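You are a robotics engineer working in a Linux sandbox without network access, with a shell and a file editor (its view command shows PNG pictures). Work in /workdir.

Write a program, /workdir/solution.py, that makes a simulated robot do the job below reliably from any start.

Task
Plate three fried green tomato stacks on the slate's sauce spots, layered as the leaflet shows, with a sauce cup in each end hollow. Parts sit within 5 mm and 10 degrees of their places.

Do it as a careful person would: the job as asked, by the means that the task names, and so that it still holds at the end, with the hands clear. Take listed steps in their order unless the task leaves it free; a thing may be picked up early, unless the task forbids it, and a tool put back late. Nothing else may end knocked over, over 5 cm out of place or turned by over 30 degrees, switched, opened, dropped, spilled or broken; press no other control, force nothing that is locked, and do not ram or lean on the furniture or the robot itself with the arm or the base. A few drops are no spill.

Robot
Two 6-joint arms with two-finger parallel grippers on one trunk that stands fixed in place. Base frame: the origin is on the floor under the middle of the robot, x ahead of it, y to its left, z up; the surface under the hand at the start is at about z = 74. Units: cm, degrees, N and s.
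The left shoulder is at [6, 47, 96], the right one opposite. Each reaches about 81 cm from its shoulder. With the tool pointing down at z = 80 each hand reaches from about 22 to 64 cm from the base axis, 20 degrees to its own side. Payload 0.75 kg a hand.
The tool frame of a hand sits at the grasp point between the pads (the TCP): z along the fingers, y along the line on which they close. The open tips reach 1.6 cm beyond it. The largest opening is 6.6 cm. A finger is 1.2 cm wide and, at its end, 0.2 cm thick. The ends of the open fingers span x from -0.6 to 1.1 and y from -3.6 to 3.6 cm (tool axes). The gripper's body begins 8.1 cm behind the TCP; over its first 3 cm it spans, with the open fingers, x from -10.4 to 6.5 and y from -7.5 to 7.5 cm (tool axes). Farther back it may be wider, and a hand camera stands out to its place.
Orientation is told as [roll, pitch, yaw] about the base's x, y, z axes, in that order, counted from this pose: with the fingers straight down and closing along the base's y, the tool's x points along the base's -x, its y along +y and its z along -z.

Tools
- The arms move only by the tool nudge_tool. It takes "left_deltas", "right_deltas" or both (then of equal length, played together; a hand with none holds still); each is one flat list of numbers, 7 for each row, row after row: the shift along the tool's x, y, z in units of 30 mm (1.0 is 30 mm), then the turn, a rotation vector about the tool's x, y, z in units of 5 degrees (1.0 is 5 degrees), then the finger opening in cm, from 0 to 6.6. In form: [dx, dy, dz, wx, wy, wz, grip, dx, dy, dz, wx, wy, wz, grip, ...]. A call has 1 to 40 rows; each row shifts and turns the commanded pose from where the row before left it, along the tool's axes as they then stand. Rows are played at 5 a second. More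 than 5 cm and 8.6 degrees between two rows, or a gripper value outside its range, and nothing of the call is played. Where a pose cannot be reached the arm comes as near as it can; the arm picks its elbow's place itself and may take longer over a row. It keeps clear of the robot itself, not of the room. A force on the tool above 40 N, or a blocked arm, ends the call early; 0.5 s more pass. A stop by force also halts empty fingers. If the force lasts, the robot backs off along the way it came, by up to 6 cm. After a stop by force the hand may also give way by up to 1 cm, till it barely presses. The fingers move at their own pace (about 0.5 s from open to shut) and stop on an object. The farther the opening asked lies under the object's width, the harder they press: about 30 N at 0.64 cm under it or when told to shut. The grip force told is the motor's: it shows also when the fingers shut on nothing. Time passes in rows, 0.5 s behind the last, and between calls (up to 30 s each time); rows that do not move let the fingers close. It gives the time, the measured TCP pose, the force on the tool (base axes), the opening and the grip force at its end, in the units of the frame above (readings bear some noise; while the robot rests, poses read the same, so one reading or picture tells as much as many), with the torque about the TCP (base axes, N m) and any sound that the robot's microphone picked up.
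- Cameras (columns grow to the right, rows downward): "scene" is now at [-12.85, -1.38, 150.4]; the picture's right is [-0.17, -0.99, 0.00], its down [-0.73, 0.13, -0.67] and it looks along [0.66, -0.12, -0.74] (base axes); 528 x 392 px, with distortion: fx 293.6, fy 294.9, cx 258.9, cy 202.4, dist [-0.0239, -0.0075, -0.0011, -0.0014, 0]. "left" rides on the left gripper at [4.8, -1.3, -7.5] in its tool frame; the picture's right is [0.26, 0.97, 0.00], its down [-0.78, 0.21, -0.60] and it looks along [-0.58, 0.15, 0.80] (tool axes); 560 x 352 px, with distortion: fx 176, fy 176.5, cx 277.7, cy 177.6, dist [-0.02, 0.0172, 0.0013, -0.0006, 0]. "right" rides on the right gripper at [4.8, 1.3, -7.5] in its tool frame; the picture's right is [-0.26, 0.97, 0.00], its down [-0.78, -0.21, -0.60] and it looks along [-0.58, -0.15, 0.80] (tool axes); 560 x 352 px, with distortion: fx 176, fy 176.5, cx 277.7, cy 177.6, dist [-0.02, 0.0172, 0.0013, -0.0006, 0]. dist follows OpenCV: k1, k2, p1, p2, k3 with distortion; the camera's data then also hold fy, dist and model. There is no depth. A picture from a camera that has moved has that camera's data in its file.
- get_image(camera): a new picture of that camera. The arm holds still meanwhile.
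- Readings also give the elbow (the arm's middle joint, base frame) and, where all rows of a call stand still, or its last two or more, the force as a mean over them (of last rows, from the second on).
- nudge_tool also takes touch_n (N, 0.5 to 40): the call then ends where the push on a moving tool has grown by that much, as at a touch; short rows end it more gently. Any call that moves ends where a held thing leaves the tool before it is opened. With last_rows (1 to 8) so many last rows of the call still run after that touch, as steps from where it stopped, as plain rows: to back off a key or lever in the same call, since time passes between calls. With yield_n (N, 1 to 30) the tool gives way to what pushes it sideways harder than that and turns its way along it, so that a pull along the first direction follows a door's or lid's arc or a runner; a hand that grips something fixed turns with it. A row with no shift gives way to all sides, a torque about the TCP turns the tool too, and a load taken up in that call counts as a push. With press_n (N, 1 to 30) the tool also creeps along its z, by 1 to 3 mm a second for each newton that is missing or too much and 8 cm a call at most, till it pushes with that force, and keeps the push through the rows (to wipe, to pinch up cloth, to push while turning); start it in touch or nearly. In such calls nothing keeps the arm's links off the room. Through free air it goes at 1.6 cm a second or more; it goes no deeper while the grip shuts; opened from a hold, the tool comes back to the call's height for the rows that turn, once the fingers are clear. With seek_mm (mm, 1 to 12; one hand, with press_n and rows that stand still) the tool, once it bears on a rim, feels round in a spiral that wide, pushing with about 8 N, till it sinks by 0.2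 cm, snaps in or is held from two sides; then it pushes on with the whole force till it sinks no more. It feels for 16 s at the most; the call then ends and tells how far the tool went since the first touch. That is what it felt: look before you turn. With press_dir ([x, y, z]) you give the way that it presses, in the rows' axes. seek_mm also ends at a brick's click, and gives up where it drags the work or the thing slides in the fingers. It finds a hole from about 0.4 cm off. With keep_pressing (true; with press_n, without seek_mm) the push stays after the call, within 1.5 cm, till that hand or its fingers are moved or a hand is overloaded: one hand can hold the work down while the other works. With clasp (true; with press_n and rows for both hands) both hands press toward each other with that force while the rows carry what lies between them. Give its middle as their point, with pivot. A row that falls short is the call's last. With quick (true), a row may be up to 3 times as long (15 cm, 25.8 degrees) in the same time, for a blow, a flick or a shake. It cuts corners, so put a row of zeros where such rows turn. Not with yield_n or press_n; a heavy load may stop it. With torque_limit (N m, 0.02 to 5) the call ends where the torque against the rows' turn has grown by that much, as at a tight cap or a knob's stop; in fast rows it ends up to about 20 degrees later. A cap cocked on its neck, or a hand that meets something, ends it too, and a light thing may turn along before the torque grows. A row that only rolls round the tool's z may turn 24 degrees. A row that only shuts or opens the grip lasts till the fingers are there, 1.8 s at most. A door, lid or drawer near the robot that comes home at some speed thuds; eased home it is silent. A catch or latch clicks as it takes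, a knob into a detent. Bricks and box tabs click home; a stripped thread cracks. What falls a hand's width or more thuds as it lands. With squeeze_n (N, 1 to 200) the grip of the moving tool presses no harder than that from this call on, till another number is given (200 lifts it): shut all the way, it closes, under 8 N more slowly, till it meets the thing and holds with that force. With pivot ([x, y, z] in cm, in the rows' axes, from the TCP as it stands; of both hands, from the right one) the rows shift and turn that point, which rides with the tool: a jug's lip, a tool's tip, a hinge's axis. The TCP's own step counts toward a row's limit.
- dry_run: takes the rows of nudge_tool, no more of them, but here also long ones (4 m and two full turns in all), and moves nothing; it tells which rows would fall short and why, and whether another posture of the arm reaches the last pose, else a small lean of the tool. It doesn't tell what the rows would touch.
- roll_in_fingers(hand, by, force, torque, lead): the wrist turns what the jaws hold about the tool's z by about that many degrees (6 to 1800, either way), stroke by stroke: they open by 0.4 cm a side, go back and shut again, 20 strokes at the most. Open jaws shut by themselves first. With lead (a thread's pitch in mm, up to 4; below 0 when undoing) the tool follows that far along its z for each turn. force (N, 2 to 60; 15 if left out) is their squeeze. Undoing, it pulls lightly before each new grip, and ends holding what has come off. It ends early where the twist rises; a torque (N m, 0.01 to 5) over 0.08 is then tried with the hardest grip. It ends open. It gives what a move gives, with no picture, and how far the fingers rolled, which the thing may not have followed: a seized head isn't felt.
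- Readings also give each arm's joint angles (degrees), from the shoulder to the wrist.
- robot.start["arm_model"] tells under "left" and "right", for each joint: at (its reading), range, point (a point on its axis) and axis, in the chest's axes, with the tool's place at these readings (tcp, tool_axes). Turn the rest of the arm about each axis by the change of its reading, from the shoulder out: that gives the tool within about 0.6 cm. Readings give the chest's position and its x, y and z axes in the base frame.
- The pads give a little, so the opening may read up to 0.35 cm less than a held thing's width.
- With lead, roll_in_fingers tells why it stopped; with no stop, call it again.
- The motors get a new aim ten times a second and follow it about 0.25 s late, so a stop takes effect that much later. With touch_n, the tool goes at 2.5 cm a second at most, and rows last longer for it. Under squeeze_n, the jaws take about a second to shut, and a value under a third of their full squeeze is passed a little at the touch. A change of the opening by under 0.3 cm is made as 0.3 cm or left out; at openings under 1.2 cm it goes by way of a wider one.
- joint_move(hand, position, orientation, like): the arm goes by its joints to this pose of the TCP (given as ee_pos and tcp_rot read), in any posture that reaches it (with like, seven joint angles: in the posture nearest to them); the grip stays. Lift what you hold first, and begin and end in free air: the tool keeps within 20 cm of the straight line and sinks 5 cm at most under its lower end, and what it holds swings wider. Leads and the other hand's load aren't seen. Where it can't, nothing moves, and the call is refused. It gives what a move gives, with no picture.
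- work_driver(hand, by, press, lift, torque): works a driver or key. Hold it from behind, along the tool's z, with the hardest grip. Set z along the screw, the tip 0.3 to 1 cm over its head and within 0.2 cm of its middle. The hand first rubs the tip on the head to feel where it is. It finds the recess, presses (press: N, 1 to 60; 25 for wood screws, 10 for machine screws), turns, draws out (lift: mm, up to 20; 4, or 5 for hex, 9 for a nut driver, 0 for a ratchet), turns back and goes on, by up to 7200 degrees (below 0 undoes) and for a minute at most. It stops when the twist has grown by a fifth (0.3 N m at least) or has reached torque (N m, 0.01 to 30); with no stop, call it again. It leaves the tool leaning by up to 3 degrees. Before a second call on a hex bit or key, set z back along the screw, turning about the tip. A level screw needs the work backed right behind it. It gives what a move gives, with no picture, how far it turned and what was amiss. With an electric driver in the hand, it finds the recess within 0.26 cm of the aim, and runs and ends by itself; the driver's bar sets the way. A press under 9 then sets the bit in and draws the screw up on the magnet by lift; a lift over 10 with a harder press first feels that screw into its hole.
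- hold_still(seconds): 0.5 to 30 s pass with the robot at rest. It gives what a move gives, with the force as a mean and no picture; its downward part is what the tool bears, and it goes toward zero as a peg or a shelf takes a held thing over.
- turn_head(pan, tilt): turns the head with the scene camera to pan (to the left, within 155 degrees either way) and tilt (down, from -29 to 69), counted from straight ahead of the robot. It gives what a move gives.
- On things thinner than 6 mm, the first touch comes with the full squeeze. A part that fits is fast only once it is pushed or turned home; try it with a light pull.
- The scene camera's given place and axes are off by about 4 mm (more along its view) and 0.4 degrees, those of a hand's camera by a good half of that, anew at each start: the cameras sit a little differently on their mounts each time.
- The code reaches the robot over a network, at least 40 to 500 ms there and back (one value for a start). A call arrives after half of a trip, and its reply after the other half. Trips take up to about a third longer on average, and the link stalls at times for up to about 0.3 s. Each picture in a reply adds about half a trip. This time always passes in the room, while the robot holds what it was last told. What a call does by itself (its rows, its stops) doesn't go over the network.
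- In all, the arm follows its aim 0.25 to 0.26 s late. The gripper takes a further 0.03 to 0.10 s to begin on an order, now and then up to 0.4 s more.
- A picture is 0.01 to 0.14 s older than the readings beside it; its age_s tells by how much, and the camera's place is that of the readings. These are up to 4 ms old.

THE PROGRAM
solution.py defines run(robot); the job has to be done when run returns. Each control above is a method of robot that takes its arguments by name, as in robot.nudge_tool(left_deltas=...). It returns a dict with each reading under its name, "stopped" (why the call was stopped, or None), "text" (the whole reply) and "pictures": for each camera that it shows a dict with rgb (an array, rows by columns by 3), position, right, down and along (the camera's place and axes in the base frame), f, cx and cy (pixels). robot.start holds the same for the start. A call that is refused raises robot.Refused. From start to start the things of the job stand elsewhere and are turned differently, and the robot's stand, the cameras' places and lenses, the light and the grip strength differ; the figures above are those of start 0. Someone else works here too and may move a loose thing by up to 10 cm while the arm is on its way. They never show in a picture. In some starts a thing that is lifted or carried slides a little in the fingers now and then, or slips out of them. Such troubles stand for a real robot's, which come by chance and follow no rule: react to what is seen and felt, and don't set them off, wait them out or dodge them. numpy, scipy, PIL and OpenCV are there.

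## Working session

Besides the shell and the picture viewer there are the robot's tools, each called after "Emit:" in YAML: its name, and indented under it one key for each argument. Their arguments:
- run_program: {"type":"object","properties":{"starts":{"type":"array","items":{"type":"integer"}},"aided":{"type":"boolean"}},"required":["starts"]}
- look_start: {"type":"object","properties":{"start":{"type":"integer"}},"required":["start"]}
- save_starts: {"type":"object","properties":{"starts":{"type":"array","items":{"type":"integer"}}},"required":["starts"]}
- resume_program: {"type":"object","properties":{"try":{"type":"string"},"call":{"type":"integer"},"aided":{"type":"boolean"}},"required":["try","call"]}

Start 0 reads:
time_s: 0.0
left_ee_pos: [33.93, 10.24, 104.83]
left_tcp_rot: [0.6, 0.4, 0.0]
left_contact_force: [-0.2, 0.9, 0.0]
left_wrist_torque: [0.0, 0.03, 0.01]
left_width: 6.61
left_finger_force: 0.1
left_joint angles: [52.8, 21.6, 0.0, 62.5, 0.0, 96.7, 52.7]
left_elbow: [16.0, 33.81, 121.7]
right_ee_pos: [31.1, -16.93, 105.01]
right_tcp_rot: [-0.4, 0.4, 0.1]
right_contact_force: [0.1, 0.6, -0.1]
right_wrist_torque: [-0.01, 0.03, -0.01]
right_width: 6.61
right_finger_force: 0.0
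right_joint angles: [50.1, 6.6, 0.0, 83.7, 0.1, 90.3, 50.0]
right_elbow: [12.0, -39.81, 125.09]
chest position: [0.01, -0.01, 96.0]
chest axes: [[1.0, 0.0004, 0.0], [-0.0004, 1.0, 0.0], [0.0, 0.0, 1.0]]
head pan, tilt: [-9.9, 48.0]
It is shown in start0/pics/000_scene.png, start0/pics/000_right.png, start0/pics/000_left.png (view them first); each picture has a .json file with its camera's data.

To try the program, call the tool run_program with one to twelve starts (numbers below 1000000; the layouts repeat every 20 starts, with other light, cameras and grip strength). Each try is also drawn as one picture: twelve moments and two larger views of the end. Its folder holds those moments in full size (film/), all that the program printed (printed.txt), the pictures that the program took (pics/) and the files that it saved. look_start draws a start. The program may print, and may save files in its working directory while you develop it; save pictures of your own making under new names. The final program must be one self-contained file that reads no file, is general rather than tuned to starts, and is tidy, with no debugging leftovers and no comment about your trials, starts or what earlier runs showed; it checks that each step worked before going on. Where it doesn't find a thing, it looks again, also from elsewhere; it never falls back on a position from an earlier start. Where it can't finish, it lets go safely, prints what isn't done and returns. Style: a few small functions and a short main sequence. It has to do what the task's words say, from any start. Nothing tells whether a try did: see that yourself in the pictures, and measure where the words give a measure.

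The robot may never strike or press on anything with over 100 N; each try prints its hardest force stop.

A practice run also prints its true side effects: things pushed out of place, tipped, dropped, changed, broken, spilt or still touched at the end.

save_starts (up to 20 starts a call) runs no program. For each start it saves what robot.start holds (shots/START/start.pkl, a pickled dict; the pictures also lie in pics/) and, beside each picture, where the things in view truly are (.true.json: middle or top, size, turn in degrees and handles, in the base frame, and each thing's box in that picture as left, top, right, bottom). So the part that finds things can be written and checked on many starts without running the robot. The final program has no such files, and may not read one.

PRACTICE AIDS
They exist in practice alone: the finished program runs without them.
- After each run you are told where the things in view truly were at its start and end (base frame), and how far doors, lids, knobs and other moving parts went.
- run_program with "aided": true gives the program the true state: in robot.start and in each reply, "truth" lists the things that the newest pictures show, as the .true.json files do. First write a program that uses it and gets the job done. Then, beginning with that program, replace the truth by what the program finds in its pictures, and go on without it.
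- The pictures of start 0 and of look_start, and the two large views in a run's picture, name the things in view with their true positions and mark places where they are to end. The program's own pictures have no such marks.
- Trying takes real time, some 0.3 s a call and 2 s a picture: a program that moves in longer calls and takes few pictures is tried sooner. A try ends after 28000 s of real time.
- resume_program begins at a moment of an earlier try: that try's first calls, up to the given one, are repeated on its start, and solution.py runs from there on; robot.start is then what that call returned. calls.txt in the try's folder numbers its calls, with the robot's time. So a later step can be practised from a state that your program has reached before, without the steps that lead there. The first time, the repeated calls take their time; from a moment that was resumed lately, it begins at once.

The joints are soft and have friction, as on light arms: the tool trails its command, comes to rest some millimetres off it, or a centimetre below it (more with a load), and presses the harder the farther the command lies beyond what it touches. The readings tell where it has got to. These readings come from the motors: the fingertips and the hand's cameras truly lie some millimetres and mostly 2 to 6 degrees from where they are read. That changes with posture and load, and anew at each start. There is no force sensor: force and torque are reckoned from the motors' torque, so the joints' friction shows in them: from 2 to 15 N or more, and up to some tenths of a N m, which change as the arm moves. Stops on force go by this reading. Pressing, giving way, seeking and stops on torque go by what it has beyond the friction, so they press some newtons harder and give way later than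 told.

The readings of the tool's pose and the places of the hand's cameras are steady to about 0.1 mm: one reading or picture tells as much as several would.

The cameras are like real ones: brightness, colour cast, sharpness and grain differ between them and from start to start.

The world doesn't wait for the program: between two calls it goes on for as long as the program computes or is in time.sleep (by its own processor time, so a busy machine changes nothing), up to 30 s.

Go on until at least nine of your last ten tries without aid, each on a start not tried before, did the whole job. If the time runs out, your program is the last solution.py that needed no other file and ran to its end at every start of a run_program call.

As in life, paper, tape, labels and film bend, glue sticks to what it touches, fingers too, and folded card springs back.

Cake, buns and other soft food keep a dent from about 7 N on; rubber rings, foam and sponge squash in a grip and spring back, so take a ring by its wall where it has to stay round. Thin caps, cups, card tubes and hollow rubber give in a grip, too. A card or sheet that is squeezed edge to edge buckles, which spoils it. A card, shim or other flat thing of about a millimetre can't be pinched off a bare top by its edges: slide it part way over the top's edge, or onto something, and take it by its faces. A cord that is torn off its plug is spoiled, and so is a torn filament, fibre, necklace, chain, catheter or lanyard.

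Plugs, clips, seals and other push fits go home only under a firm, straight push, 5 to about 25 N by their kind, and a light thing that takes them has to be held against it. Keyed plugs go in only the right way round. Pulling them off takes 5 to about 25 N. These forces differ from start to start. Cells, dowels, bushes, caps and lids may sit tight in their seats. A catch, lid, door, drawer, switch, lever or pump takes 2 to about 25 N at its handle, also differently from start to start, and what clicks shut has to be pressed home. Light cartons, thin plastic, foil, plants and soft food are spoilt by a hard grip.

```bash
cd /workdir; ls -laR . | head -50; cat start0/pics/*.json; nproc; python3 -c "import cv2, scipy, numpy; print(cv2.__version__, scipy.__version__, numpy.__version__)"; python3 --version; pip list 2>/dev/null
```

```text
.:
total 16
drwxr-xr-x  4 agent agent 4096 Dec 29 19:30 .
drwxr-xr-x 22 root  root  4096 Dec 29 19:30 ..
drwxr-xr-x  2 agent agent 4096 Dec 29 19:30 pics
drwxr-xr-x  3 agent agent 4096 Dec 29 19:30 start0

./pics:
total 8
drwxr-xr-x 2 agent agent 4096 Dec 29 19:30 .
drwxr-xr-x 4 agent agent 4096 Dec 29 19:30 ..

./start0:
total 12
drwxr-xr-x 3 agent agent 4096 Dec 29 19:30 .
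drwxr-xr-x 4 agent agent 4096 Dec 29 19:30 ..
drwxr-xr-x 2 agent agent 4096 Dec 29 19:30 pics

./start0/pics:
total 972
drwxr-xr-x 2 agent agent   4096 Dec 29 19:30 .
drwxr-xr-x 3 agent agent   4096 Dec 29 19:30 ..
-rw-r--r-- 1 agent agent    268 Jan  1  1970 000_left.json
-rw-r--r-- 1 agent agent 298170 Jan  1  1970 000_left.png
-rw-r--r-- 1 agent agent    276 Jan  1  1970 000_right.json
-rw-r--r-- 1 agent agent 338842 Jan  1  1970 000_right.png
-rw-r--r-- 1 agent agent    278 Jan  1  1970 000_scene.json
-rw-r--r-- 1 agent agent 332825 Jan  1  1970 000_scene.png
{"position": [29.2, 8.9, 112.39], "right": [-0.2548, 0.9669, 0.0113], "down": [0.7789, 0.1984, 0.595], "along": [0.573, 0.1604, -0.8037], "f": 176.0, "cx": 277.7, "cy": 177.6, "fy": 176.5, "dist": [-0.02, 0.0172, 0.0013, -0.0006, 0], "model": "radial", "age_s": 0.025}{"position": [26.39, -15.62, 112.55], "right": [0.2559, 0.9667, -0.0084], "down": [0.7791, -0.2011, 0.5937], "along": [0.5722, -0.1585, -0.8047], "f": 176.0, "cx": 277.7, "cy": 177.6, "fy": 176.5, "dist": [-0.02, 0.0172, 0.0013, -0.0006, 0], "model": "radial", "age_s": 0.031}{"position": [-12.85, -1.38, 150.4], "right": [-0.1718, -0.9851, 0.0], "down": [-0.7315, 0.1276, -0.6698], "along": [0.6598, -0.1151, -0.7426], "f": 293.6, "cx": 258.9, "cy": 202.4, "fy": 294.9, "dist": [-0.0239, -0.0075, -0.0011, -0.0014, 0], "model": "radial", "age_s": 0.046}2
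4.12.0 1.16.1 2.3.5
Python 3.13.15
```

View /workdir/start0/pics/000_scene.png

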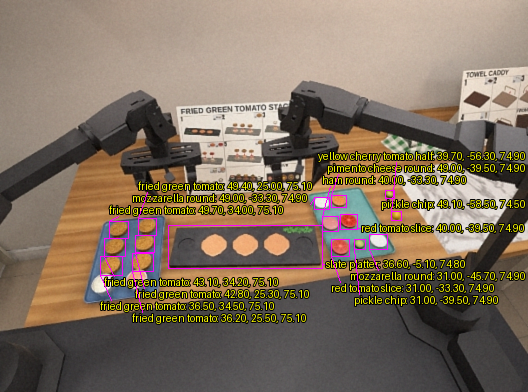

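View /workdir/start0/pics/000_right.png

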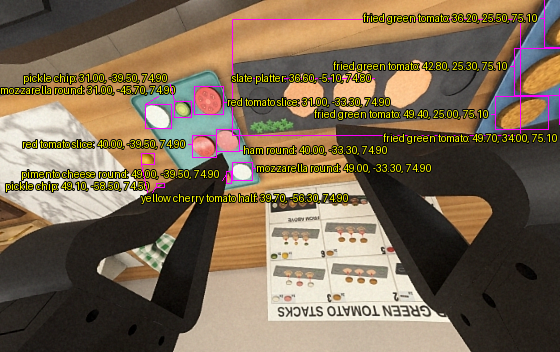

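View /workdir/start0/pics/000_left.png

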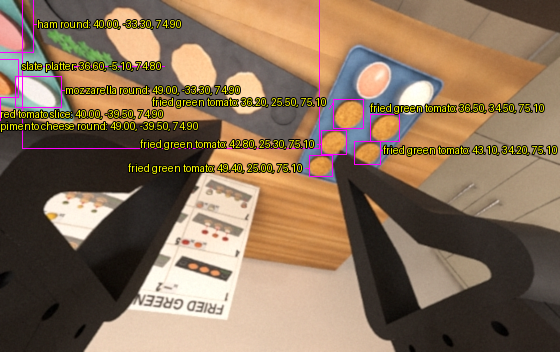

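Emit:
save_starts:
  starts: [0,1,2,3,4,5,6,7,8,9,10,11,12,13,14,15,16,17,18,19]

```text
shots/0: start.pkl, pics/000_scene.true.json, pics/000_right.true.json, pics/000_left.true.json
shots/1: start.pkl, pics/000_scene.true.json, pics/000_right.true.json, pics/000_left.true.json
shots/2: start.pkl, pics/000_scene.true.json, pics/000_right.true.json, pics/000_left.true.json
shots/3: start.pkl, pics/000_scene.true.json, pics/000_right.true.json, pics/000_left.true.json
shots/4: start.pkl, pics/000_scene.true.json, pics/000_right.true.json, pics/000_left.true.json
shots/5: start.pkl, pics/000_scene.true.json, pics/000_right.true.json, pics/000_left.true.json
shots/6: start.pkl, pics/000_scene.true.json, pics/000_right.true.json, pics/000_left.true.json
shots/7: start.pkl, pics/000_scene.true.json, pics/000_right.true.json, pics/000_left.true.json
shots/8: start.pkl, pics/000_scene.true.json, pics/000_right.true.json, pics/000_left.true.json
shots/9: start.pkl, pics/000_scene.true.json, pics/000_right.true.json, pics/000_left.true.json
shots/10: start.pkl, pics/000_scene.true.json, pics/000_right.true.json, pics/000_left.true.json
shots/11: start.pkl, pics/000_scene.true.json, pics/000_right.true.json, pics/000_left.true.json
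shots/12: start.pkl, pics/000_scene.true.json, pics/000_right.true.json, pics/000_left.true.json
shots/13: start.pkl, pics/000_scene.true.json, pics/000_right.true.json, pics/000_left.true.json
shots/14: start.pkl, pics/000_scene.true.json, pics/000_right.true.json, pics/000_left.true.json
shots/15: start.pkl, pics/000_scene.true.json, pics/000_right.true.json, pics/000_left.true.json
shots/16: start.pkl, pics/000_scene.true.json, pics/000_right.true.json, pics/000_left.true.json
shots/17: start.pkl, pics/000_scene.true.json, pics/000_right.true.json, pics/000_left.true.json
shots/18: start.pkl, pics/000_scene.true.json, pics/000_right.true.json, pics/000_left.true.json
shots/19: start.pkl, pics/000_scene.true.json, pics/000_right.true.json, pics/000_left.true.json
```

Emit:
look_start:
  start: 1

```text
time_s: 0.0
left_ee_pos: [26.96, 10.78, 107.5]
left_tcp_rot: [0.6, 0.3, -0.1]
left_contact_force: [0.2, 0.7, -0.4]
left_wrist_torque: [-0.01, 0.01, 0.02]
left_width: 6.6
left_finger_force: 0.1
left_joint angles: [60.0, 12.4, 0.0, 70.9, 0.0, 97.3, 59.8]
left_elbow: [12.11, 36.4, 123.99]
right_ee_pos: [27.86, -8.07, 106.92]
right_tcp_rot: [-0.7, 0.3, 0.1]
right_contact_force: [-0.3, -1.0, 0.3]
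right_wrist_torque: [-0.01, -0.03, 0.01]
right_width: 6.6
right_finger_force: 0.0
right_joint angles: [60.7, 18.6, 0.0, 63.0, 0.0, 99.1, 60.6]
right_elbow: [13.41, -33.72, 122.5]
chest position: [0.01, -0.02, 96.02]
chest axes: [[1.0, 0.0, 0.0], [0.0, 1.0, 0.0], [0.0, 0.0, 1.0]]
head pan, tilt: [6.4, 54.6]
pictures: runs/002_start1/pics/000_scene.png, runs/002_start1/pics/000_right.png, runs/002_start1/pics/000_left.png
```

```bash
cd /workdir; ls -R shots/0 runs; cat shots/0/pics/000_scene.true.json; python3 -c "
import pickle
s=pickle.load(open('shots/0/start.pkl','rb'))
for k,v in s.items():
    if k=='pictures':
        for c,p in v.items(): print(c,{a:(b.shape if hasattr(b,'shape') else b) for a,b in p.items()})
    else: print(k,repr(v))
"
```

```text
runs:
002_start1

runs/002_start1:
pics

runs/002_start1/pics:
000_left.json
000_left.png
000_right.json
000_right.png
000_scene.json
000_scene.png

shots/0:
pics
start.pkl

shots/0/pics:
000_left.json
000_left.png
000_left.true.json
000_right.json
000_right.png
000_right.true.json
000_scene.json
000_scene.png
000_scene.true.json
{"time_s": 0.0, "things": [{"name": "slate platter", "centre": [36.6, -5.1, 74.8], "size": [44.0, 13.6, 1.6], "yaw": 81.0, "tilt": 0, "foot_top_z": [74.0, 75.6], "box": [168, 225, 322, 268]}, {"name": "fried green tomato", "centre": [49.7, 34.0, 75.1], "size": [5.6, 5.6, 1.4], "yaw": -92.0, "tilt": 0, "foot_top_z": [74.4, 75.8], "box": [109, 221, 128, 238]}, {"name": "mozzarella round", "centre": [49.0, -33.3, 74.9], "size": [5.0, 5.0, 1.1], "yaw": -43.0, "tilt": 0, "foot_top_z": [74.4, 75.5], "box": [314, 197, 329, 209]}, {"name": "red tomato slice", "centre": [40.0, -39.5, 74.9], "size": [5.4, 5.4, 1.1], "yaw": 4.0, "tilt": 0, "foot_top_z": [74.4, 75.5], "box": [340, 214, 357, 229]}, {"name":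 "fried green tomato", "centre": [49.4, 25.0, 75.1], "size": [5.6, 5.6, 1.4], "yaw": 49.0, "tilt": 0, "foot_top_z": [74.4, 75.8], "box": [138, 218, 156, 235]}, {"name": "pickle chip", "centre": [49.1, -58.5, 74.5], "size": [3.2, 3.2, 1.0], "yaw": 12.0, "tilt": 0, "foot_top_z": [74.0, 75.0], "box": [385, 190, 394, 198]}, {"name": "fried green tomato", "centre": [43.1, 34.2, 75.1], "size": [5.6, 5.6, 1.4], "yaw": 143.0, "tilt": 0, "foot_top_z": [74.4, 75.8], "box": [104, 238, 125, 256]}, {"name": "ham round", "centre": [40.0, -33.3, 74.9], "size": [5.2, 5.2, 1.1], "yaw": -168.0, "tilt": 0, "foot_top_z": [74.4, 75.5], "box": [322, 216, 338, 231]}, {"name": "pimento cheese round", "centre": [49.0, -39.5, 74.9], "size": [5.0, 5.0, 1.1], "yaw": -121.0, "tilt": 0, "foot_top_z": [74.4, 75.5], "box": [331, 195, 346, 207]}, {"name": "fried green tomato", "centre": [42.8, 25.3, 75.1], "size": [5.6, 5.6, 1.4], "yaw": -76.0, "tilt": 0, "foot_top_z": [74.4, 75.8], "box": [135, 235, 154, 252]}, {"name": "yellow cherry tomato half", "centre": [39.7, -56.3, 74.9], "size": [3.0, 3.0, 1.7], "yaw": -63.0, "tilt": 0, "foot_top_z": [74.0, 75.7], "box": [391, 211, 401, 220]}, {"name": "fried green tomato", "centre": [36.5, 34.5, 75.1], "size": [5.6, 5.6, 1.4], "yaw": 18.0, "tilt": 0, "foot_top_z": [74.4, 75.8], "box": [100, 256, 122, 275]}, {"name": "mozzarella round", "centre": [31.0, -45.7, 74.9], "size": [5.0, 5.0, 1.1], "yaw": 67.0, "tilt": 0, "foot_top_z": [74.4, 75.5], "box": [369, 234, 387, 249]}, {"name": "red tomato slice", "centre": [31.0, -33.3, 74.9], "size": [5.4, 5.4, 1.1], "yaw": 114.0, "tilt": 0, "foot_top_z": [74.4, 75.5], "box": [331, 239, 349, 256]}, {"name": "fried green tomato", "centre": [36.2, 25.5, 75.1], "size": [5.6, 5.6, 1.4], "yaw": 159.0, "tilt": 0, "foot_top_z": [74.4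, 75.8], "box": [132, 253, 153, 271]}, {"name": "pickle chip", "centre": [31.0, -39.5, 74.9], "size": [3.2, 3.2, 1.0], "yaw": -152.0, "tilt": 0, "foot_top_z": [74.4, 75.4], "box": [354, 239, 365, 249]}]}stopped None
text 'time_s: 0.0\nleft_ee_pos: [33.93, 10.24, 104.83]\nleft_tcp_rot: [0.6, 0.4, 0.0]\nleft_contact_force: [-0.2, 0.9, 0.0]\nleft_wrist_torque: [0.0, 0.03, 0.01]\nleft_width: 6.61\nleft_finger_force: 0.1\nleft_joint angles: [52.8, 21.6, 0.0, 62.5, 0.0, 96.7, 52.7]\nleft_elbow: [16.0, 33.81, 121.7]\nright_ee_pos: [31.1, -16.93, 105.01]\nright_tcp_rot: [-0.4, 0.4, 0.1]\nright_contact_force: [0.1, 0.6, -0.1]\nright_wrist_torque: [-0.01, 0.03, -0.01]\nright_width: 6.61\nright_finger_force: 0.0\nright_joint angles: [50.1, 6.6, 0.0, 83.7, 0.1, 90.3, 50.0]\nright_elbow: [12.0, -39.81, 125.09]\nchest position: [0.01, -0.01, 96.0]\nchest axes: [[1.0, 0.0004, 0.0], [-0.0004, 1.0, 0.0], [0.0, 0.0, 1.0]]\nhead pan, tilt: [-9.9, 48.0]'
time_s 0.0
left_ee_pos [33.93, 10.24, 104.83]
left_tcp_rot [0.6, 0.4, 0.0]
left_contact_force [-0.2, 0.9, 0.0]
left_wrist_torque [0.0, 0.03, 0.01]
left_width 6.61
left_finger_force 0.1
left_joint angles [52.8, 21.6, 0.0, 62.5, 0.0, 96.7, 52.7]
left_elbow [16.0, 33.81, 121.7]
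right_ee_pos [31.1, -16.93, 105.01]
right_tcp_rot [-0.4, 0.4, 0.1]
right_contact_force [0.1, 0.6, -0.1]
right_wrist_torque [-0.01, 0.03, -0.01]
right_width 6.61
right_finger_force 0.0
right_joint angles [50.1, 6.6, 0.0, 83.7, 0.1, 90.3, 50.0]
right_elbow [12.0, -39.81, 125.09]
chest position [0.01, -0.01, 96.0]
chest axes [[1.0, 0.0004, 0.0], [-0.0004, 1.0, 0.0], [0.0, 0.0, 1.0]]
head pan, tilt [-9.9, 48.0]
scene {'position': (3,), 'right': (3,), 'down': (3,), 'along': (3,), 'f': 293.6, 'cx': 258.9, 'cy': 202.4, 'fy': 294.9, 'dist': (5,), 'model': 'radial', 'age_s': 0.046, 'rgb': (392, 528, 3)}
right {'position': (3,), 'right': (3,), 'down': (3,), 'along': (3,), 'f': 176.0, 'cx': 277.7, 'cy': 177.6, 'fy': 176.5, 'dist': (5,), 'model': 'radial', 'age_s': 0.031, 'rgb': (352, 560, 3)}
left {'position': (3,), 'right': (3,), 'down': (3,), 'along': (3,), 'f': 176.0, 'cx': 277.7, 'cy': 177.6, 'fy': 176.5, 'dist': (5,), 'model': 'radial', 'age_s': 0.025, 'rgb': (352, 560, 3)}
arm_model {'left': {'at': [52.8, 21.59, 0.01, 62.49, -0.05, 96.66, 52.74], 'range': [[-175.0, 175.0], [-104.0, 70.0], [0.0, 0.0], [2.0, 178.0], [-175.0, 175.0], [-105.0, 126.0], [-175.0, 175.0]], 'point': [[6.0, 47.0, -4.8], [6.0, 47.0, 0.0], [6.0, 47.0, 0.0], [16.02, 33.8, 25.71], [28.05, 17.95, 27.77], [34.06, 10.03, 28.8], [33.99, 10.14, 18.33]], 'axis': [[0.0, 0.0, -1.0], [0.7965, 0.6046, 0.0], [0.0, 0.0, 0.0], [0.7965, 0.6046, 0.0], [-0.6014, 0.7923, -0.1033], [0.7965, 0.6047, 0.0008], [0.0071, -0.0107, 0.9999]], 'slides': [False, False, False, False, False, False, False], 'tcp': [33.93, 10.24, 8.83], 'tool_axes': [[-1.0, 0.0001, 0.0063], [0.0001, 0.9999, 0.0107], [-0.0063, 0.0107, -0.9999]]}, 'right': {'at': [50.09, 6.56, 0.0, 83.69, 0.11, 90.34, 49.97], 'range': [[-175.0, 175.0], [-104.0, 70.0], [0.0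, 0.0], [2.0, 178.0], [-175.0, 175.0], [-105.0, 126.0], [-175.0, 175.0]], 'point': [[6.0, -47.0, -4.81], [6.0, -47.0, 0.0], [6.0, -47.0, 0.0], [11.99, -39.83, 29.12], [24.83, -24.49, 29.04], [31.24, -16.82, 28.99], [31.16, -16.89, 18.52]], 'axis': [[0.0, 0.0, 1.0], [-0.7671, 0.6416, 0.0], [0.0, 0.0, 0.0], [-0.7671, 0.6416, 0.0], [0.6416, 0.767, -0.0044], [-0.767, 0.6416, 0.0018], [-0.008, -0.0067, -0.9999]], 'slides': [False, False, False, False, False, False, False], 'tcp': [31.09, -16.96, 9.02], 'tool_axes': [[-1.0, -0.0012, 0.0072], [-0.0013, 1.0, -0.0067], [-0.0072, -0.0067, -1.0]]}}
```

View /workdir/runs/002_start1/pics/000_scene.png

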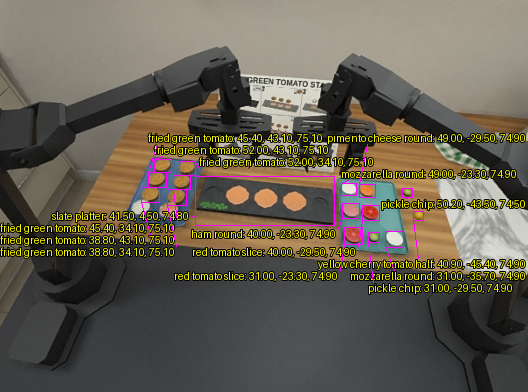

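```bash
cd /workdir; mkdir -p v; python3 -c "
import pickle, numpy as np, cv2, json
ims=[]
for i in range(20):
    s=pickle.load(open(f'shots/{i}/start.pkl','rb'))
    im=s['scene']['rgb'] if 'scene' in s else s['pictures']['scene']['rgb']
    im=im[:,:,::-1].copy()
    cv2.putText(im,str(i),(5,25),0,1,(0,255,255),2)
    ims.append(im)
for k in range(0,20,4):
    m=np.vstack([np.hstack(ims[k:k+2]),np.hstack(ims[k+2:k+4])])
    cv2.imwrite(f'v/sc{k}.png',cv2.resize(m,None,fx=1.6,fy=1.6,interpolation=cv2.INTER_CUBIC))
for i in range(20):
    th={}
    for c in ['scene','left','right']:
        for t in json.load(open(f'shots/{i}/pics/000_{c}.true.json'))['things']:
            th[(t['name'],tuple(t['centre']))]=t
    print('START',i)
    for k in sorted(th): print('   ',k[0],k[1],th[k]['size'],th[k]['yaw'])
" > v/truth.txt; head -120 v/truth.txt; cut -c1-200 v/truth.txt | sed 's/(.*)//; s/\].*//' | sort | uniq -c | sort -rn | head -50
```

```text
START 0
    fried green tomato (36.2, 25.5, 75.1) [5.6, 5.6, 1.4] 159.0
    fried green tomato (36.5, 34.5, 75.1) [5.6, 5.6, 1.4] 18.0
    fried green tomato (42.8, 25.3, 75.1) [5.6, 5.6, 1.4] -76.0
    fried green tomato (43.1, 34.2, 75.1) [5.6, 5.6, 1.4] 143.0
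    fried green tomato (49.4, 25.0, 75.1) [5.6, 5.6, 1.4] 49.0
    fried green tomato (49.7, 34.0, 75.1) [5.6, 5.6, 1.4] -92.0
    ham round (40.0, -33.3, 74.9) [5.2, 5.2, 1.1] -168.0
    mozzarella round (31.0, -45.7, 74.9) [5.0, 5.0, 1.1] 67.0
    mozzarella round (49.0, -33.3, 74.9) [5.0, 5.0, 1.1] -43.0
    pickle chip (31.0, -39.5, 74.9) [3.2, 3.2, 1.0] -152.0
    pickle chip (49.1, -58.5, 74.5) [3.2, 3.2, 1.0] 12.0
    pimento cheese round (49.0, -39.5, 74.9) [5.0, 5.0, 1.1] -121.0
    red tomato slice (31.0, -33.3, 74.9) [5.4, 5.4, 1.1] 114.0
    red tomato slice (40.0, -39.5, 74.9) [5.4, 5.4, 1.1] 4.0
    slate platter (36.6, -5.1, 74.8) [44.0, 13.6, 1.6] 81.0
    yellow cherry tomato half (39.7, -56.3, 74.9) [3.0, 3.0, 1.7] -63.0
START 1
    fried green tomato (38.8, 34.1, 75.1) [5.6, 5.6, 1.4] 161.0
    fried green tomato (38.8, 43.1, 75.1) [5.6, 5.6, 1.4] 20.0
    fried green tomato (45.4, 34.1, 75.1) [5.6, 5.6, 1.4] -74.0
    fried green tomato (45.4, 43.1, 75.1) [5.6, 5.6, 1.4] 145.0
    fried green tomato (52.0, 34.1, 75.1) [5.6, 5.6, 1.4] 51.0
    fried green tomato (52.0, 43.1, 75.1) [5.6, 5.6, 1.4] -90.0
    ham round (40.0, -23.3, 74.9) [5.2, 5.2, 1.1] -168.0
    mozzarella round (31.0, -35.7, 74.9) [5.0, 5.0, 1.1] 67.0
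    mozzarella round (49.0, -23.3, 74.9) [5.0, 5.0, 1.1] -43.0
    pickle chip (31.0, -29.5, 74.9) [3.2, 3.2, 1.0] -152.0
    pickle chip (50.2, -43.5, 74.5) [3.2, 3.2, 1.0] 63.0
    pimento cheese round (49.0, -29.5, 74.9) [5.0, 5.0, 1.1] -121.0
    red tomato slice (31.0, -23.3, 74.9) [5.4, 5.4, 1.1] 114.0
    red tomato slice (40.0, -29.5, 74.9) [5.4, 5.4, 1.1] 4.0
    slate platter (41.5, 4.5, 74.8) [44.0, 13.6, 1.6] -91.0
    yellow cherry tomato half (40.9, -45.4, 74.9) [3.0, 3.0, 1.7] -30.0
START 2
    fried green tomato (36.8, 45.0, 75.1) [5.6, 5.6, 1.4] 161.0
    fried green tomato (36.8, 54.0, 75.1) [5.6, 5.6, 1.4] 20.0
    fried green tomato (43.4, 45.0, 75.1) [5.6, 5.6, 1.4] -74.0
    fried green tomato (43.4, 54.0, 75.1) [5.6, 5.6, 1.4] 145.0
    fried green tomato (50.0, 45.0, 75.1) [5.6, 5.6, 1.4] 51.0
    fried green tomato (50.0, 54.0, 75.1) [5.6, 5.6, 1.4] -90.0
    ham round (40.0, -13.3, 74.9) [5.2, 5.2, 1.1] -168.0
    mozzarella round (31.0, -25.7, 74.9) [5.0, 5.0, 1.1] 67.0
    mozzarella round (49.0, -13.3, 74.9) [5.0, 5.0, 1.1] -43.0
    pickle chip (31.0, -19.5, 74.9) [3.2, 3.2, 1.0] -152.0
    pickle chip (51.9, -32.2, 74.5) [3.2, 3.2, 1.0] 129.0
    pimento cheese round (49.0, -19.5, 74.9) [5.0, 5.0, 1.1] -121.0
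    red tomato slice (31.0, -13.3, 74.9) [5.4, 5.4, 1.1] 114.0
    red tomato slice (40.0, -19.5, 74.9) [5.4, 5.4, 1.1] 4.0
    slate platter (37.8, 15.0, 74.8) [44.0, 13.6, 1.6] 81.0
    yellow cherry tomato half (42.1, -34.4, 74.9) [3.0, 3.0, 1.7] -153.0
START 3
    fried green tomato (41.8, 40.0, 75.1) [5.6, 5.6, 1.4] 161.0
    fried green tomato (41.8, 49.0, 75.1) [5.6, 5.6, 1.4] 20.0
    fried green tomato (48.4, 40.0, 75.1) [5.6, 5.6, 1.4] -74.0
    fried green tomato (48.4, 49.0, 75.1) [5.6, 5.6, 1.4] 145.0
    fried green tomato (55.0, 40.0, 75.1) [5.6, 5.6, 1.4] 51.0
    fried green tomato (55.0, 49.0, 75.1) [5.6, 5.6, 1.4] -90.0
    ham round (45.0, -18.3, 74.9) [5.2, 5.2, 1.1] -168.0
    mozzarella round (36.0, -30.7, 74.9) [5.0, 5.0, 1.1] 67.0
    mozzarella round (54.0, -18.3, 74.9) [5.0, 5.0, 1.1] -43.0
    pickle chip (36.0, -24.5, 74.9) [3.2, 3.2, 1.0] -152.0
    pickle chip (44.1, -31.0, 74.9) [3.2, 3.2, 1.0] -115.0
    pimento cheese round (54.0, -24.5, 74.9) [5.0, 5.0, 1.1] -121.0
    red tomato slice (36.0, -18.3, 74.9) [5.4, 5.4, 1.1] 114.0
    red tomato slice (45.0, -24.5, 74.9) [5.4, 5.4, 1.1] 4.0
    slate platter (42.1, 10.2, 74.8) [44.0, 13.6, 1.6] -79.0
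    yellow cherry tomato half (54.0, -41.8, 74.9) [3.0, 3.0, 1.7] -25.0
START 4
    fried green tomato (40.9, 40.8, 75.1) [5.6, 5.6, 1.4] 160.0
    fried green tomato (41.0, 49.8, 75.1) [5.6, 5.6, 1.4] 19.0
    fried green tomato (47.5, 40.8, 75.1) [5.6, 5.6, 1.4] -75.0
    fried green tomato (47.6, 49.8, 75.1) [5.6, 5.6, 1.4] 144.0
    fried green tomato (54.1, 40.7, 75.1) [5.6, 5.6, 1.4] 50.0
    fried green tomato (54.2, 49.7, 75.1) [5.6, 5.6, 1.4] -91.0
    ham round (44.9, -17.0, 74.9) [5.2, 5.2, 1.1] -169.0
    mozzarella round (35.7, -29.3, 74.9) [5.0, 5.0, 1.1] 66.0
    mozzarella round (53.9, -17.1, 74.9) [5.0, 5.0, 1.1] -44.0
    pickle chip (35.8, -23.1, 74.9) [3.2, 3.2, 1.0] -153.0
    pickle chip (50.7, -38.1, 74.5) [3.2, 3.2, 1.0] -127.0
    pimento cheese round (53.8, -23.3, 74.9) [5.0, 5.0, 1.1] -122.0
    red tomato slice (35.9, -16.9, 74.9) [5.4, 5.4, 1.1] 113.0
    red tomato slice (44.8, -23.2, 74.9) [5.4, 5.4, 1.1] 3.0
    slate platter (46.6, 10.8, 74.8) [44.0, 13.6, 1.6] -91.0
    yellow cherry tomato half (40.1, -36.9, 74.9) [3.0, 3.0, 1.7] 104.0
START 5
    fried green tomato (41.8, 30.0, 75.1) [5.6, 5.6, 1.4] 161.0
    fried green tomato (41.8, 39.0, 75.1) [5.6, 5.6, 1.4] 20.0
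    fried green tomato (48.4, 30.0, 75.1) [5.6, 5.6, 1.4] -74.0
    fried green tomato (48.4, 39.0, 75.1) [5.6, 5.6, 1.4] 145.0
    fried green tomato (55.0, 30.0, 75.1) [5.6, 5.6, 1.4] 51.0
    fried green tomato (55.0, 39.0, 75.1) [5.6, 5.6, 1.4] -90.0
    ham round (45.0, -28.3, 74.9) [5.2, 5.2, 1.1] -168.0
    mozzarella round (36.0, -40.7, 74.9) [5.0, 5.0, 1.1] 67.0
    mozzarella round (54.0, -28.3, 74.9) [5.0, 5.0, 1.1] -43.0
    pickle chip (36.0, -34.5, 74.9) [3.2, 3.2, 1.0] -152.0
    pickle chip (52.3, -53.3, 74.5) [3.2, 3.2, 1.0] -94.0
    pimento cheese round (54.0, -34.5, 74.9) [5.0, 5.0, 1.1] -121.0
    red tomato slice (36.0, -28.3, 74.9) [5.4, 5.4, 1.1] 114.0
    red tomato slice (45.0, -34.5, 74.9) [5.4, 5.4, 1.1] 4.0
    slate platter (50.2, -0.2, 74.8) [44.0, 13.6, 1.6] -93.0
    yellow cherry tomato half (44.8, -49.9, 74.9) [3.0, 3.0, 1.7] 115.0
START 6
    fried green tomato (42.1, 31.4, 75.1) [5.6, 5.6, 1.4] 156.0
    fried green tomato (42.9, 40.4, 75.1) [5.6, 5.6, 1.4] 15.0
    fried green tomato (48.7, 30.8, 75.1) [5.6, 5.6, 1.4] -79.0
    fried green tomato (49.5, 39.7, 75.1) [5.6, 5.6, 1.4] 140.0
    fried green tomato (55.2, 30.2, 75.1) [5.6, 5.6, 1.4] 46.0
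    fried green tomato (56.1, 39.1, 75.1) [5.6, 5.6, 1.4] -95.0
    ham round (45.0, -28.3, 74.9) [5.2, 5.2, 1.1] -168.0
    mozzarella round (36.0, -40.7, 74.9) [5.0, 5.0, 1.1] 67.0
    mozzarella round (54.0, -28.3, 74.9) [5.0, 5.0, 1.1] -43.0
    pickle chip (36.0, -34.5, 74.9) [3.2, 3.2, 1.0] -152.0
    pickle chip (51.6, -41.3, 74.9) [3.2, 3.2, 1.0] 14.0
    pimento cheese round (54.0, -34.5, 74.9) [5.0, 5.0, 1.1] -121.0
    red tomato slice (36.0, -28.3, 74.9) [5.4, 5.4, 1.1] 114.0
    red tomato slice (45.0, -34.5, 74.9) [5.4, 5.4, 1.1] 4.0
    slate platter (50.5, 0.1, 74.8) [44.0, 13.6, 1.6] -90.0
    yellow cherry tomato half (54.6, -49.7, 74.9) [3.0, 3.0, 1.7] -74.0
START 7
    120     fried green tomato  [5.6, 5.6, 1.4
     40     red tomato slice  [5.4, 5.4, 1.1
     40     pickle chip  [3.2, 3.2, 1.0
     40     mozzarella round  [5.0, 5.0, 1.1
     20     yellow cherry tomato half  [3.0, 3.0, 1.7
     20     slate platter  [44.0, 13.6, 1.6
     20     pimento cheese round  [5.0, 5.0, 1.1
     20     ham round  [5.2, 5.2, 1.1
      1 START 9
      1 START 8
      1 START 7
      1 START 6
      1 START 5
      1 START 4
      1 START 3
      1 START 2
      1 START 19
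      1 START 18
      1 START 17
      1 START 16
      1 START 15
      1 START 14
      1 START 13
      1 START 12
      1 START 11
      1 START 10
      1 START 1
      1 START 0
```

View /workdir/v/sc0.png

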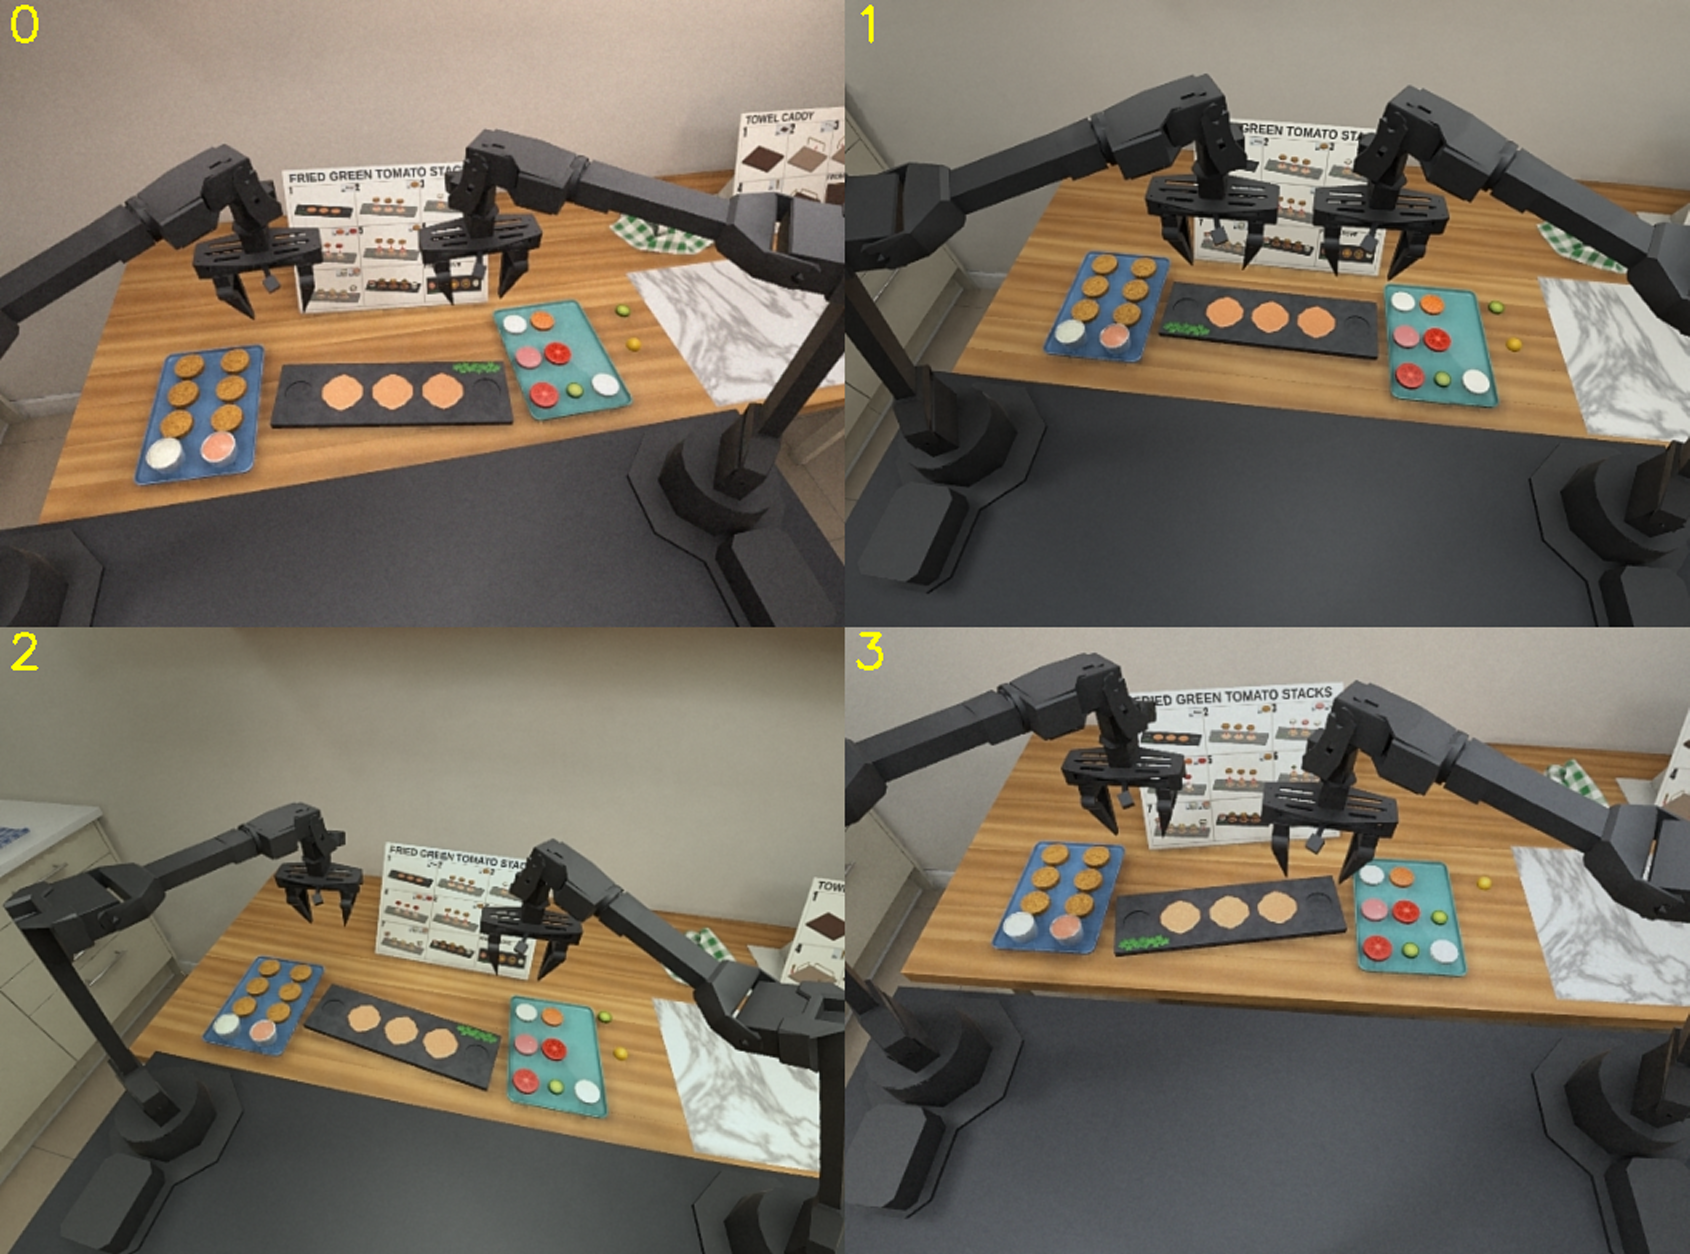

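```bash
cd /workdir; python3 -c "
import pickle, numpy as np, cv2, json
ims=[]
for i in range(4,20):
    s=pickle.load(open(f'shots/{i}/start.pkl','rb'))
    im=s['scene']['rgb']
    im=im[:,:,::-1].copy()
    cv2.putText(im,str(i),(5,25),0,1,(0,255,255),2)
    ims.append(im)
m=np.vstack([np.hstack(ims[k:k+4]) for k in range(0,16,4)])
cv2.imwrite('v/all.png',m)
"; grep -E "START|slate|ham|cherry" v/truth.txt | paste - - - - | cut -c1-250; python3 -c "
import pickle
for i in range(20):
    s=pickle.load(open(f'shots/{i}/start.pkl','rb'))
    print(i,s['left_ee_pos'],s['right_ee_pos'],s['head pan, tilt'],s['scene']['position'],s['scene']['f'],s['left']['f'],s['chest position'], s['left']['rgb'].shape, s['scene']['rgb'].shape)
"
```

```text
START 0	    ham round (40.0, -33.3, 74.9) [5.2, 5.2, 1.1] -168.0	    slate platter (36.6, -5.1, 74.8) [44.0, 13.6, 1.6] 81.0	    yellow cherry tomato half (39.7, -56.3, 74.9) [3.0, 3.0, 1.7] -63.0
START 1	    ham round (40.0, -23.3, 74.9) [5.2, 5.2, 1.1] -168.0	    slate platter (41.5, 4.5, 74.8) [44.0, 13.6, 1.6] -91.0	    yellow cherry tomato half (40.9, -45.4, 74.9) [3.0, 3.0, 1.7] -30.0
START 2	    ham round (40.0, -13.3, 74.9) [5.2, 5.2, 1.1] -168.0	    slate platter (37.8, 15.0, 74.8) [44.0, 13.6, 1.6] 81.0	    yellow cherry tomato half (42.1, -34.4, 74.9) [3.0, 3.0, 1.7] -153.0
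START 3	    ham round (45.0, -18.3, 74.9) [5.2, 5.2, 1.1] -168.0	    slate platter (42.1, 10.2, 74.8) [44.0, 13.6, 1.6] -79.0	    yellow cherry tomato half (54.0, -41.8, 74.9) [3.0, 3.0, 1.7] -25.0
START 4	    ham round (44.9, -17.0, 74.9) [5.2, 5.2, 1.1] -169.0	    slate platter (46.6, 10.8, 74.8) [44.0, 13.6, 1.6] -91.0	    yellow cherry tomato half (40.1, -36.9, 74.9) [3.0, 3.0, 1.7] 104.0
START 5	    ham round (45.0, -28.3, 74.9) [5.2, 5.2, 1.1] -168.0	    slate platter (50.2, -0.2, 74.8) [44.0, 13.6, 1.6] -93.0	    yellow cherry tomato half (44.8, -49.9, 74.9) [3.0, 3.0, 1.7] 115.0
START 6	    ham round (45.0, -28.3, 74.9) [5.2, 5.2, 1.1] -168.0	    slate platter (50.5, 0.1, 74.8) [44.0, 13.6, 1.6] -90.0	    yellow cherry tomato half (54.6, -49.7, 74.9) [3.0, 3.0, 1.7] -74.0
START 7	    ham round (40.2, -12.9, 74.9) [5.2, 5.2, 1.1] -169.0	    slate platter (42.5, 15.2, 74.8) [44.0, 13.6, 1.6] -94.0	    yellow cherry tomato half (41.3, -27.2, 75.2) [3.0, 3.0, 1.7] -120.0
START 8	    ham round (45.2, -23.6, 74.9) [5.2, 5.2, 1.1] -167.0	    slate platter (47.6, 4.7, 74.8) [44.0, 13.6, 1.6] -93.0	    yellow cherry tomato half (49.3, -54.0, 74.9) [3.0, 3.0, 1.7] -15.0
START 9	    ham round (40.1, -22.9, 74.9) [5.2, 5.2, 1.1] -168.0	    slate platter (45.0, 5.2, 74.8) [44.0, 13.6, 1.6] -85.0	    yellow cherry tomato half (33.3, -45.7, 74.9) [3.0, 3.0, 1.7] 61.0
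START 10	    ham round (49.4, -23.1, 74.9) [5.2, 5.2, 1.1] -167.0	    slate platter (48.6, 5.5, 74.8) [44.0, 13.6, 1.6] -93.0	    yellow cherry tomato half (58.1, -44.3, 74.9) [3.0, 3.0, 1.7] 7.0
START 11	    ham round (40.0, -28.3, 74.9) [5.2, 5.2, 1.1] -168.0	    slate platter (42.0, 0.3, 74.8) [44.0, 13.6, 1.6] -93.0	    yellow cherry tomato half (51.7, -48.5, 74.9) [3.0, 3.0, 1.7] 171.0
START 12	    ham round (45.0, -33.3, 74.9) [5.2, 5.2, 1.1] -168.0	    slate platter (44.0, -4.7, 74.8) [44.0, 13.6, 1.6] -91.0	    yellow cherry tomato half (44.8, -61.2, 74.9) [3.0, 3.0, 1.7] -130.0
START 13	    ham round (45.0, -18.3, 74.9) [5.2, 5.2, 1.1] -168.0	    slate platter (46.1, 9.5, 74.8) [44.0, 13.6, 1.6] -90.0	    yellow cherry tomato half (52.1, -41.2, 74.9) [3.0, 3.0, 1.7] 73.0
START 14	    ham round (45.3, -29.3, 74.9) [5.2, 5.2, 1.1] -166.0	    slate platter (48.1, 0.4, 74.8) [44.0, 13.6, 1.6] -85.0	    yellow cherry tomato half (51.1, -58.9, 74.9) [3.0, 3.0, 1.7] 100.0
START 15	    ham round (40.0, -28.3, 74.9) [5.2, 5.2, 1.1] -168.0	    slate platter (45.9, 0.0, 74.8) [44.0, 13.6, 1.6] -87.0	    yellow cherry tomato half (43.7, -56.6, 74.9) [3.0, 3.0, 1.7] -91.0
START 16	    ham round (40.0, -23.3, 74.9) [5.2, 5.2, 1.1] -168.0	    slate platter (44.9, 4.5, 74.8) [44.0, 13.6, 1.6] -86.0	    yellow cherry tomato half (46.1, -46.4, 74.9) [3.0, 3.0, 1.7] 21.0
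START 17	    ham round (46.4, -27.3, 74.9) [5.2, 5.2, 1.1] -168.0	    slate platter (44.5, 0.1, 74.8) [44.0, 13.6, 1.6] -90.0	    yellow cherry tomato half (55.9, -49.7, 74.9) [3.0, 3.0, 1.7] 120.0
START 18	    ham round (40.0, -13.3, 74.9) [5.2, 5.2, 1.1] -168.0	    slate platter (34.2, 15.3, 74.8) [44.0, 13.6, 1.6] -98.0	    yellow cherry tomato half (39.9, -35.0, 74.9) [3.0, 3.0, 1.7] -113.0
START 19	    ham round (44.4, -28.0, 74.9) [5.2, 5.2, 1.1] -170.0	    slate platter (45.6, 0.2, 74.8) [44.0, 13.6, 1.6] 85.0	    yellow cherry tomato half (44.9, -49.2, 74.9) [3.0, 3.0, 1.7] -76.0Traceback (most recent call last):
  File "<string>", line 6, in <module>
    im=s['scene']['rgb']
       ~^^^^^^^^^
KeyError: 'scene'
Traceback (most recent call last):
  File "<string>", line 5, in <module>
    print(i,s['left_ee_pos'],s['right_ee_pos'],s['head pan, tilt'],s['scene']['position'],s['scene']['f'],s['left']['f'],s['chest position'], s['left']['rgb'].shape, s['scene']['rgb'].shape)
                                                                   ~^^^^^^^^^
KeyError: 'scene'
```

View /workdir/v/all.png

```text
The path /workdir/v/all.png does not exist. Please provide a valid path.
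```

```bash
cd /workdir; python3 -c "
import pickle, numpy as np, cv2, json
ims=[]
for i in range(4,20):
    s=pickle.load(open(f'shots/{i}/start.pkl','rb'))
    im=s['pictures']['scene']['rgb']
    im=im[:,:,::-1].copy()
    cv2.putText(im,str(i),(5,25),0,1,(0,255,255),2)
    ims.append(im)
m=np.vstack([np.hstack(ims[k:k+4]) for k in range(0,16,4)])
cv2.imwrite('v/all.png',m)
";  python3 -c "
import pickle
for i in range(20):
    s=pickle.load(open(f'shots/{i}/start.pkl','rb'));p=s['pictures']
    print(i,s['left_ee_pos'],s['right_ee_pos'],s['head pan, tilt'],p['scene']['position'],p['scene']['f'],p['left']['f'],s['chest position'], p['left']['rgb'].shape, p['scene']['rgb'].shape)
"
```

```text
0 [33.93, 10.24, 104.83] [31.1, -16.93, 105.01] [-9.9, 48.0] [-12.85  -1.38 150.4 ] 293.6 176.0 [0.01, -0.01, 96.0] (352, 560, 3) (392, 528, 3)
1 [26.96, 10.78, 107.5] [27.86, -8.07, 106.92] [6.4, 54.6] [-13.43   0.81 149.51] 279.0 176.0 [0.01, -0.02, 96.02] (352, 560, 3) (392, 528, 3)
2 [41.66, 30.12, 103.63] [34.96, -5.57, 103.27] [11.3, 44.0] [-12.56   1.63 150.96] 243.4 176.0 [-0.0, 0.01, 95.99] (352, 560, 3) (392, 528, 3)
3 [36.2, 20.91, 102.41] [28.65, -4.21, 104.01] [3.9, 57.2] [-13.67   0.47 149.19] 295.1 176.0 [-0.01, -0.01, 96.01] (352, 560, 3) (392, 528, 3)
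4 [43.78, 35.77, 102.12] [33.81, -10.56, 103.55] [16.1, 48.1] [-13.06   2.22 150.38] 233.9 176.0 [-0.01, -0.01, 95.98] (352, 560, 3) (392, 528, 3)
5 [27.3, 9.74, 106.91] [37.04, -19.4, 102.05] [-0.9, 45.1] [-1.249e+01 -1.300e-01  1.508e+02] 290.0 176.0 [-0.01, -0.0, 95.99] (352, 560, 3) (392, 528, 3)
6 [32.93, 13.07, 102.82] [39.75, -20.9, 99.98] [2.9, 63.8] [-14.43   0.31 148.42] 258.1 176.0 [-0.0, 0.0, 96.0] (352, 560, 3) (392, 528, 3)
7 [34.4, 23.83, 108.03] [28.8, -3.3, 104.01] [3.3, 57.4] [-13.69   0.4  149.16] 264.3 176.0 [0.01, 0.01, 96.0] (352, 560, 3) (392, 528, 3)
8 [35.37, 22.38, 101.21] [33.97, -10.05, 104.11] [3.0, 53.2] [-13.25   0.38 149.69] 264.6 176.0 [0.01, 0.02, 95.99] (352, 560, 3) (392, 528, 3)
9 [31.05, 17.11, 107.1] [27.79, -8.32, 106.01] [2.4, 51.5] [-13.07   0.32 149.92] 256.0 176.0 [0.01, -0.0, 96.01] (352, 560, 3) (392, 528, 3)
10 [31.67, 15.9, 105.68] [33.85, -10.45, 101.23] [4.6, 53.2] [-13.19   0.59 149.59] 287.0 176.0 [-0.0, 0.0, 95.99] (352, 560, 3) (392, 528, 3)
11 [33.2, 12.28, 104.63] [32.12, -15.03, 106.74] [5.9, 63.9] [-14.47   0.64 148.41] 257.6 176.0 [0.01, 0.0, 96.0] (352, 560, 3) (392, 528, 3)
12 [34.08, 9.67, 103.76] [36.03, -21.2, 105.93] [-5.2, 56.6] [-13.62  -0.65 149.26] 242.0 176.0 [-0.0, 0.01, 95.99] (352, 560, 3) (392, 528, 3)
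13 [44.38, 33.55, 100.81] [34.93, -5.62, 98.77] [7.4, 55.3] [-13.52   0.93 149.42] 262.4 176.0 [0.0, -0.0, 96.02] (352, 560, 3) (392, 528, 3)
14 [33.41, 11.7, 101.53] [37.75, -17.89, 99.02] [0.0, 57.8] [-13.72  -0.   149.11] 265.8 176.0 [0.01, 0.02, 95.99] (352, 560, 3) (392, 528, 3)
15 [38.68, 15.85, 98.06] [30.24, -18.55, 107.78] [-7.1, 61.2] [-14.17  -0.81 148.71] 293.7 176.0 [0.0, 0.0, 96.01] (352, 560, 3) (392, 528, 3)
16 [31.32, 16.51, 103.9] [38.75, -15.78, 97.41] [3.3, 52.7] [-13.19   0.44 149.75] 289.3 176.0 [0.01, -0.0, 96.01] (352, 560, 3) (392, 528, 3)
17 [33.18, 12.44, 99.61] [26.24, -12.39, 108.2] [-2.8, 51.1] [-13.04  -0.37 149.96] 287.2 176.0 [0.02, 0.0, 96.02] (352, 560, 3) (392, 528, 3)
18 [37.55, 32.81, 107.5] [28.86, -2.45, 101.84] [17.4, 46.4] [-12.96   2.43 150.62] 243.6 176.0 [0.0, -0.01, 96.0] (352, 560, 3) (392, 528, 3)
19 [34.01, 9.9, 98.9] [33.23, -12.25, 102.77] [3.3, 45.2] [-12.52   0.48 150.78] 255.8 176.0 [0.0, 0.01, 95.97] (352, 560, 3) (392, 528, 3)
```

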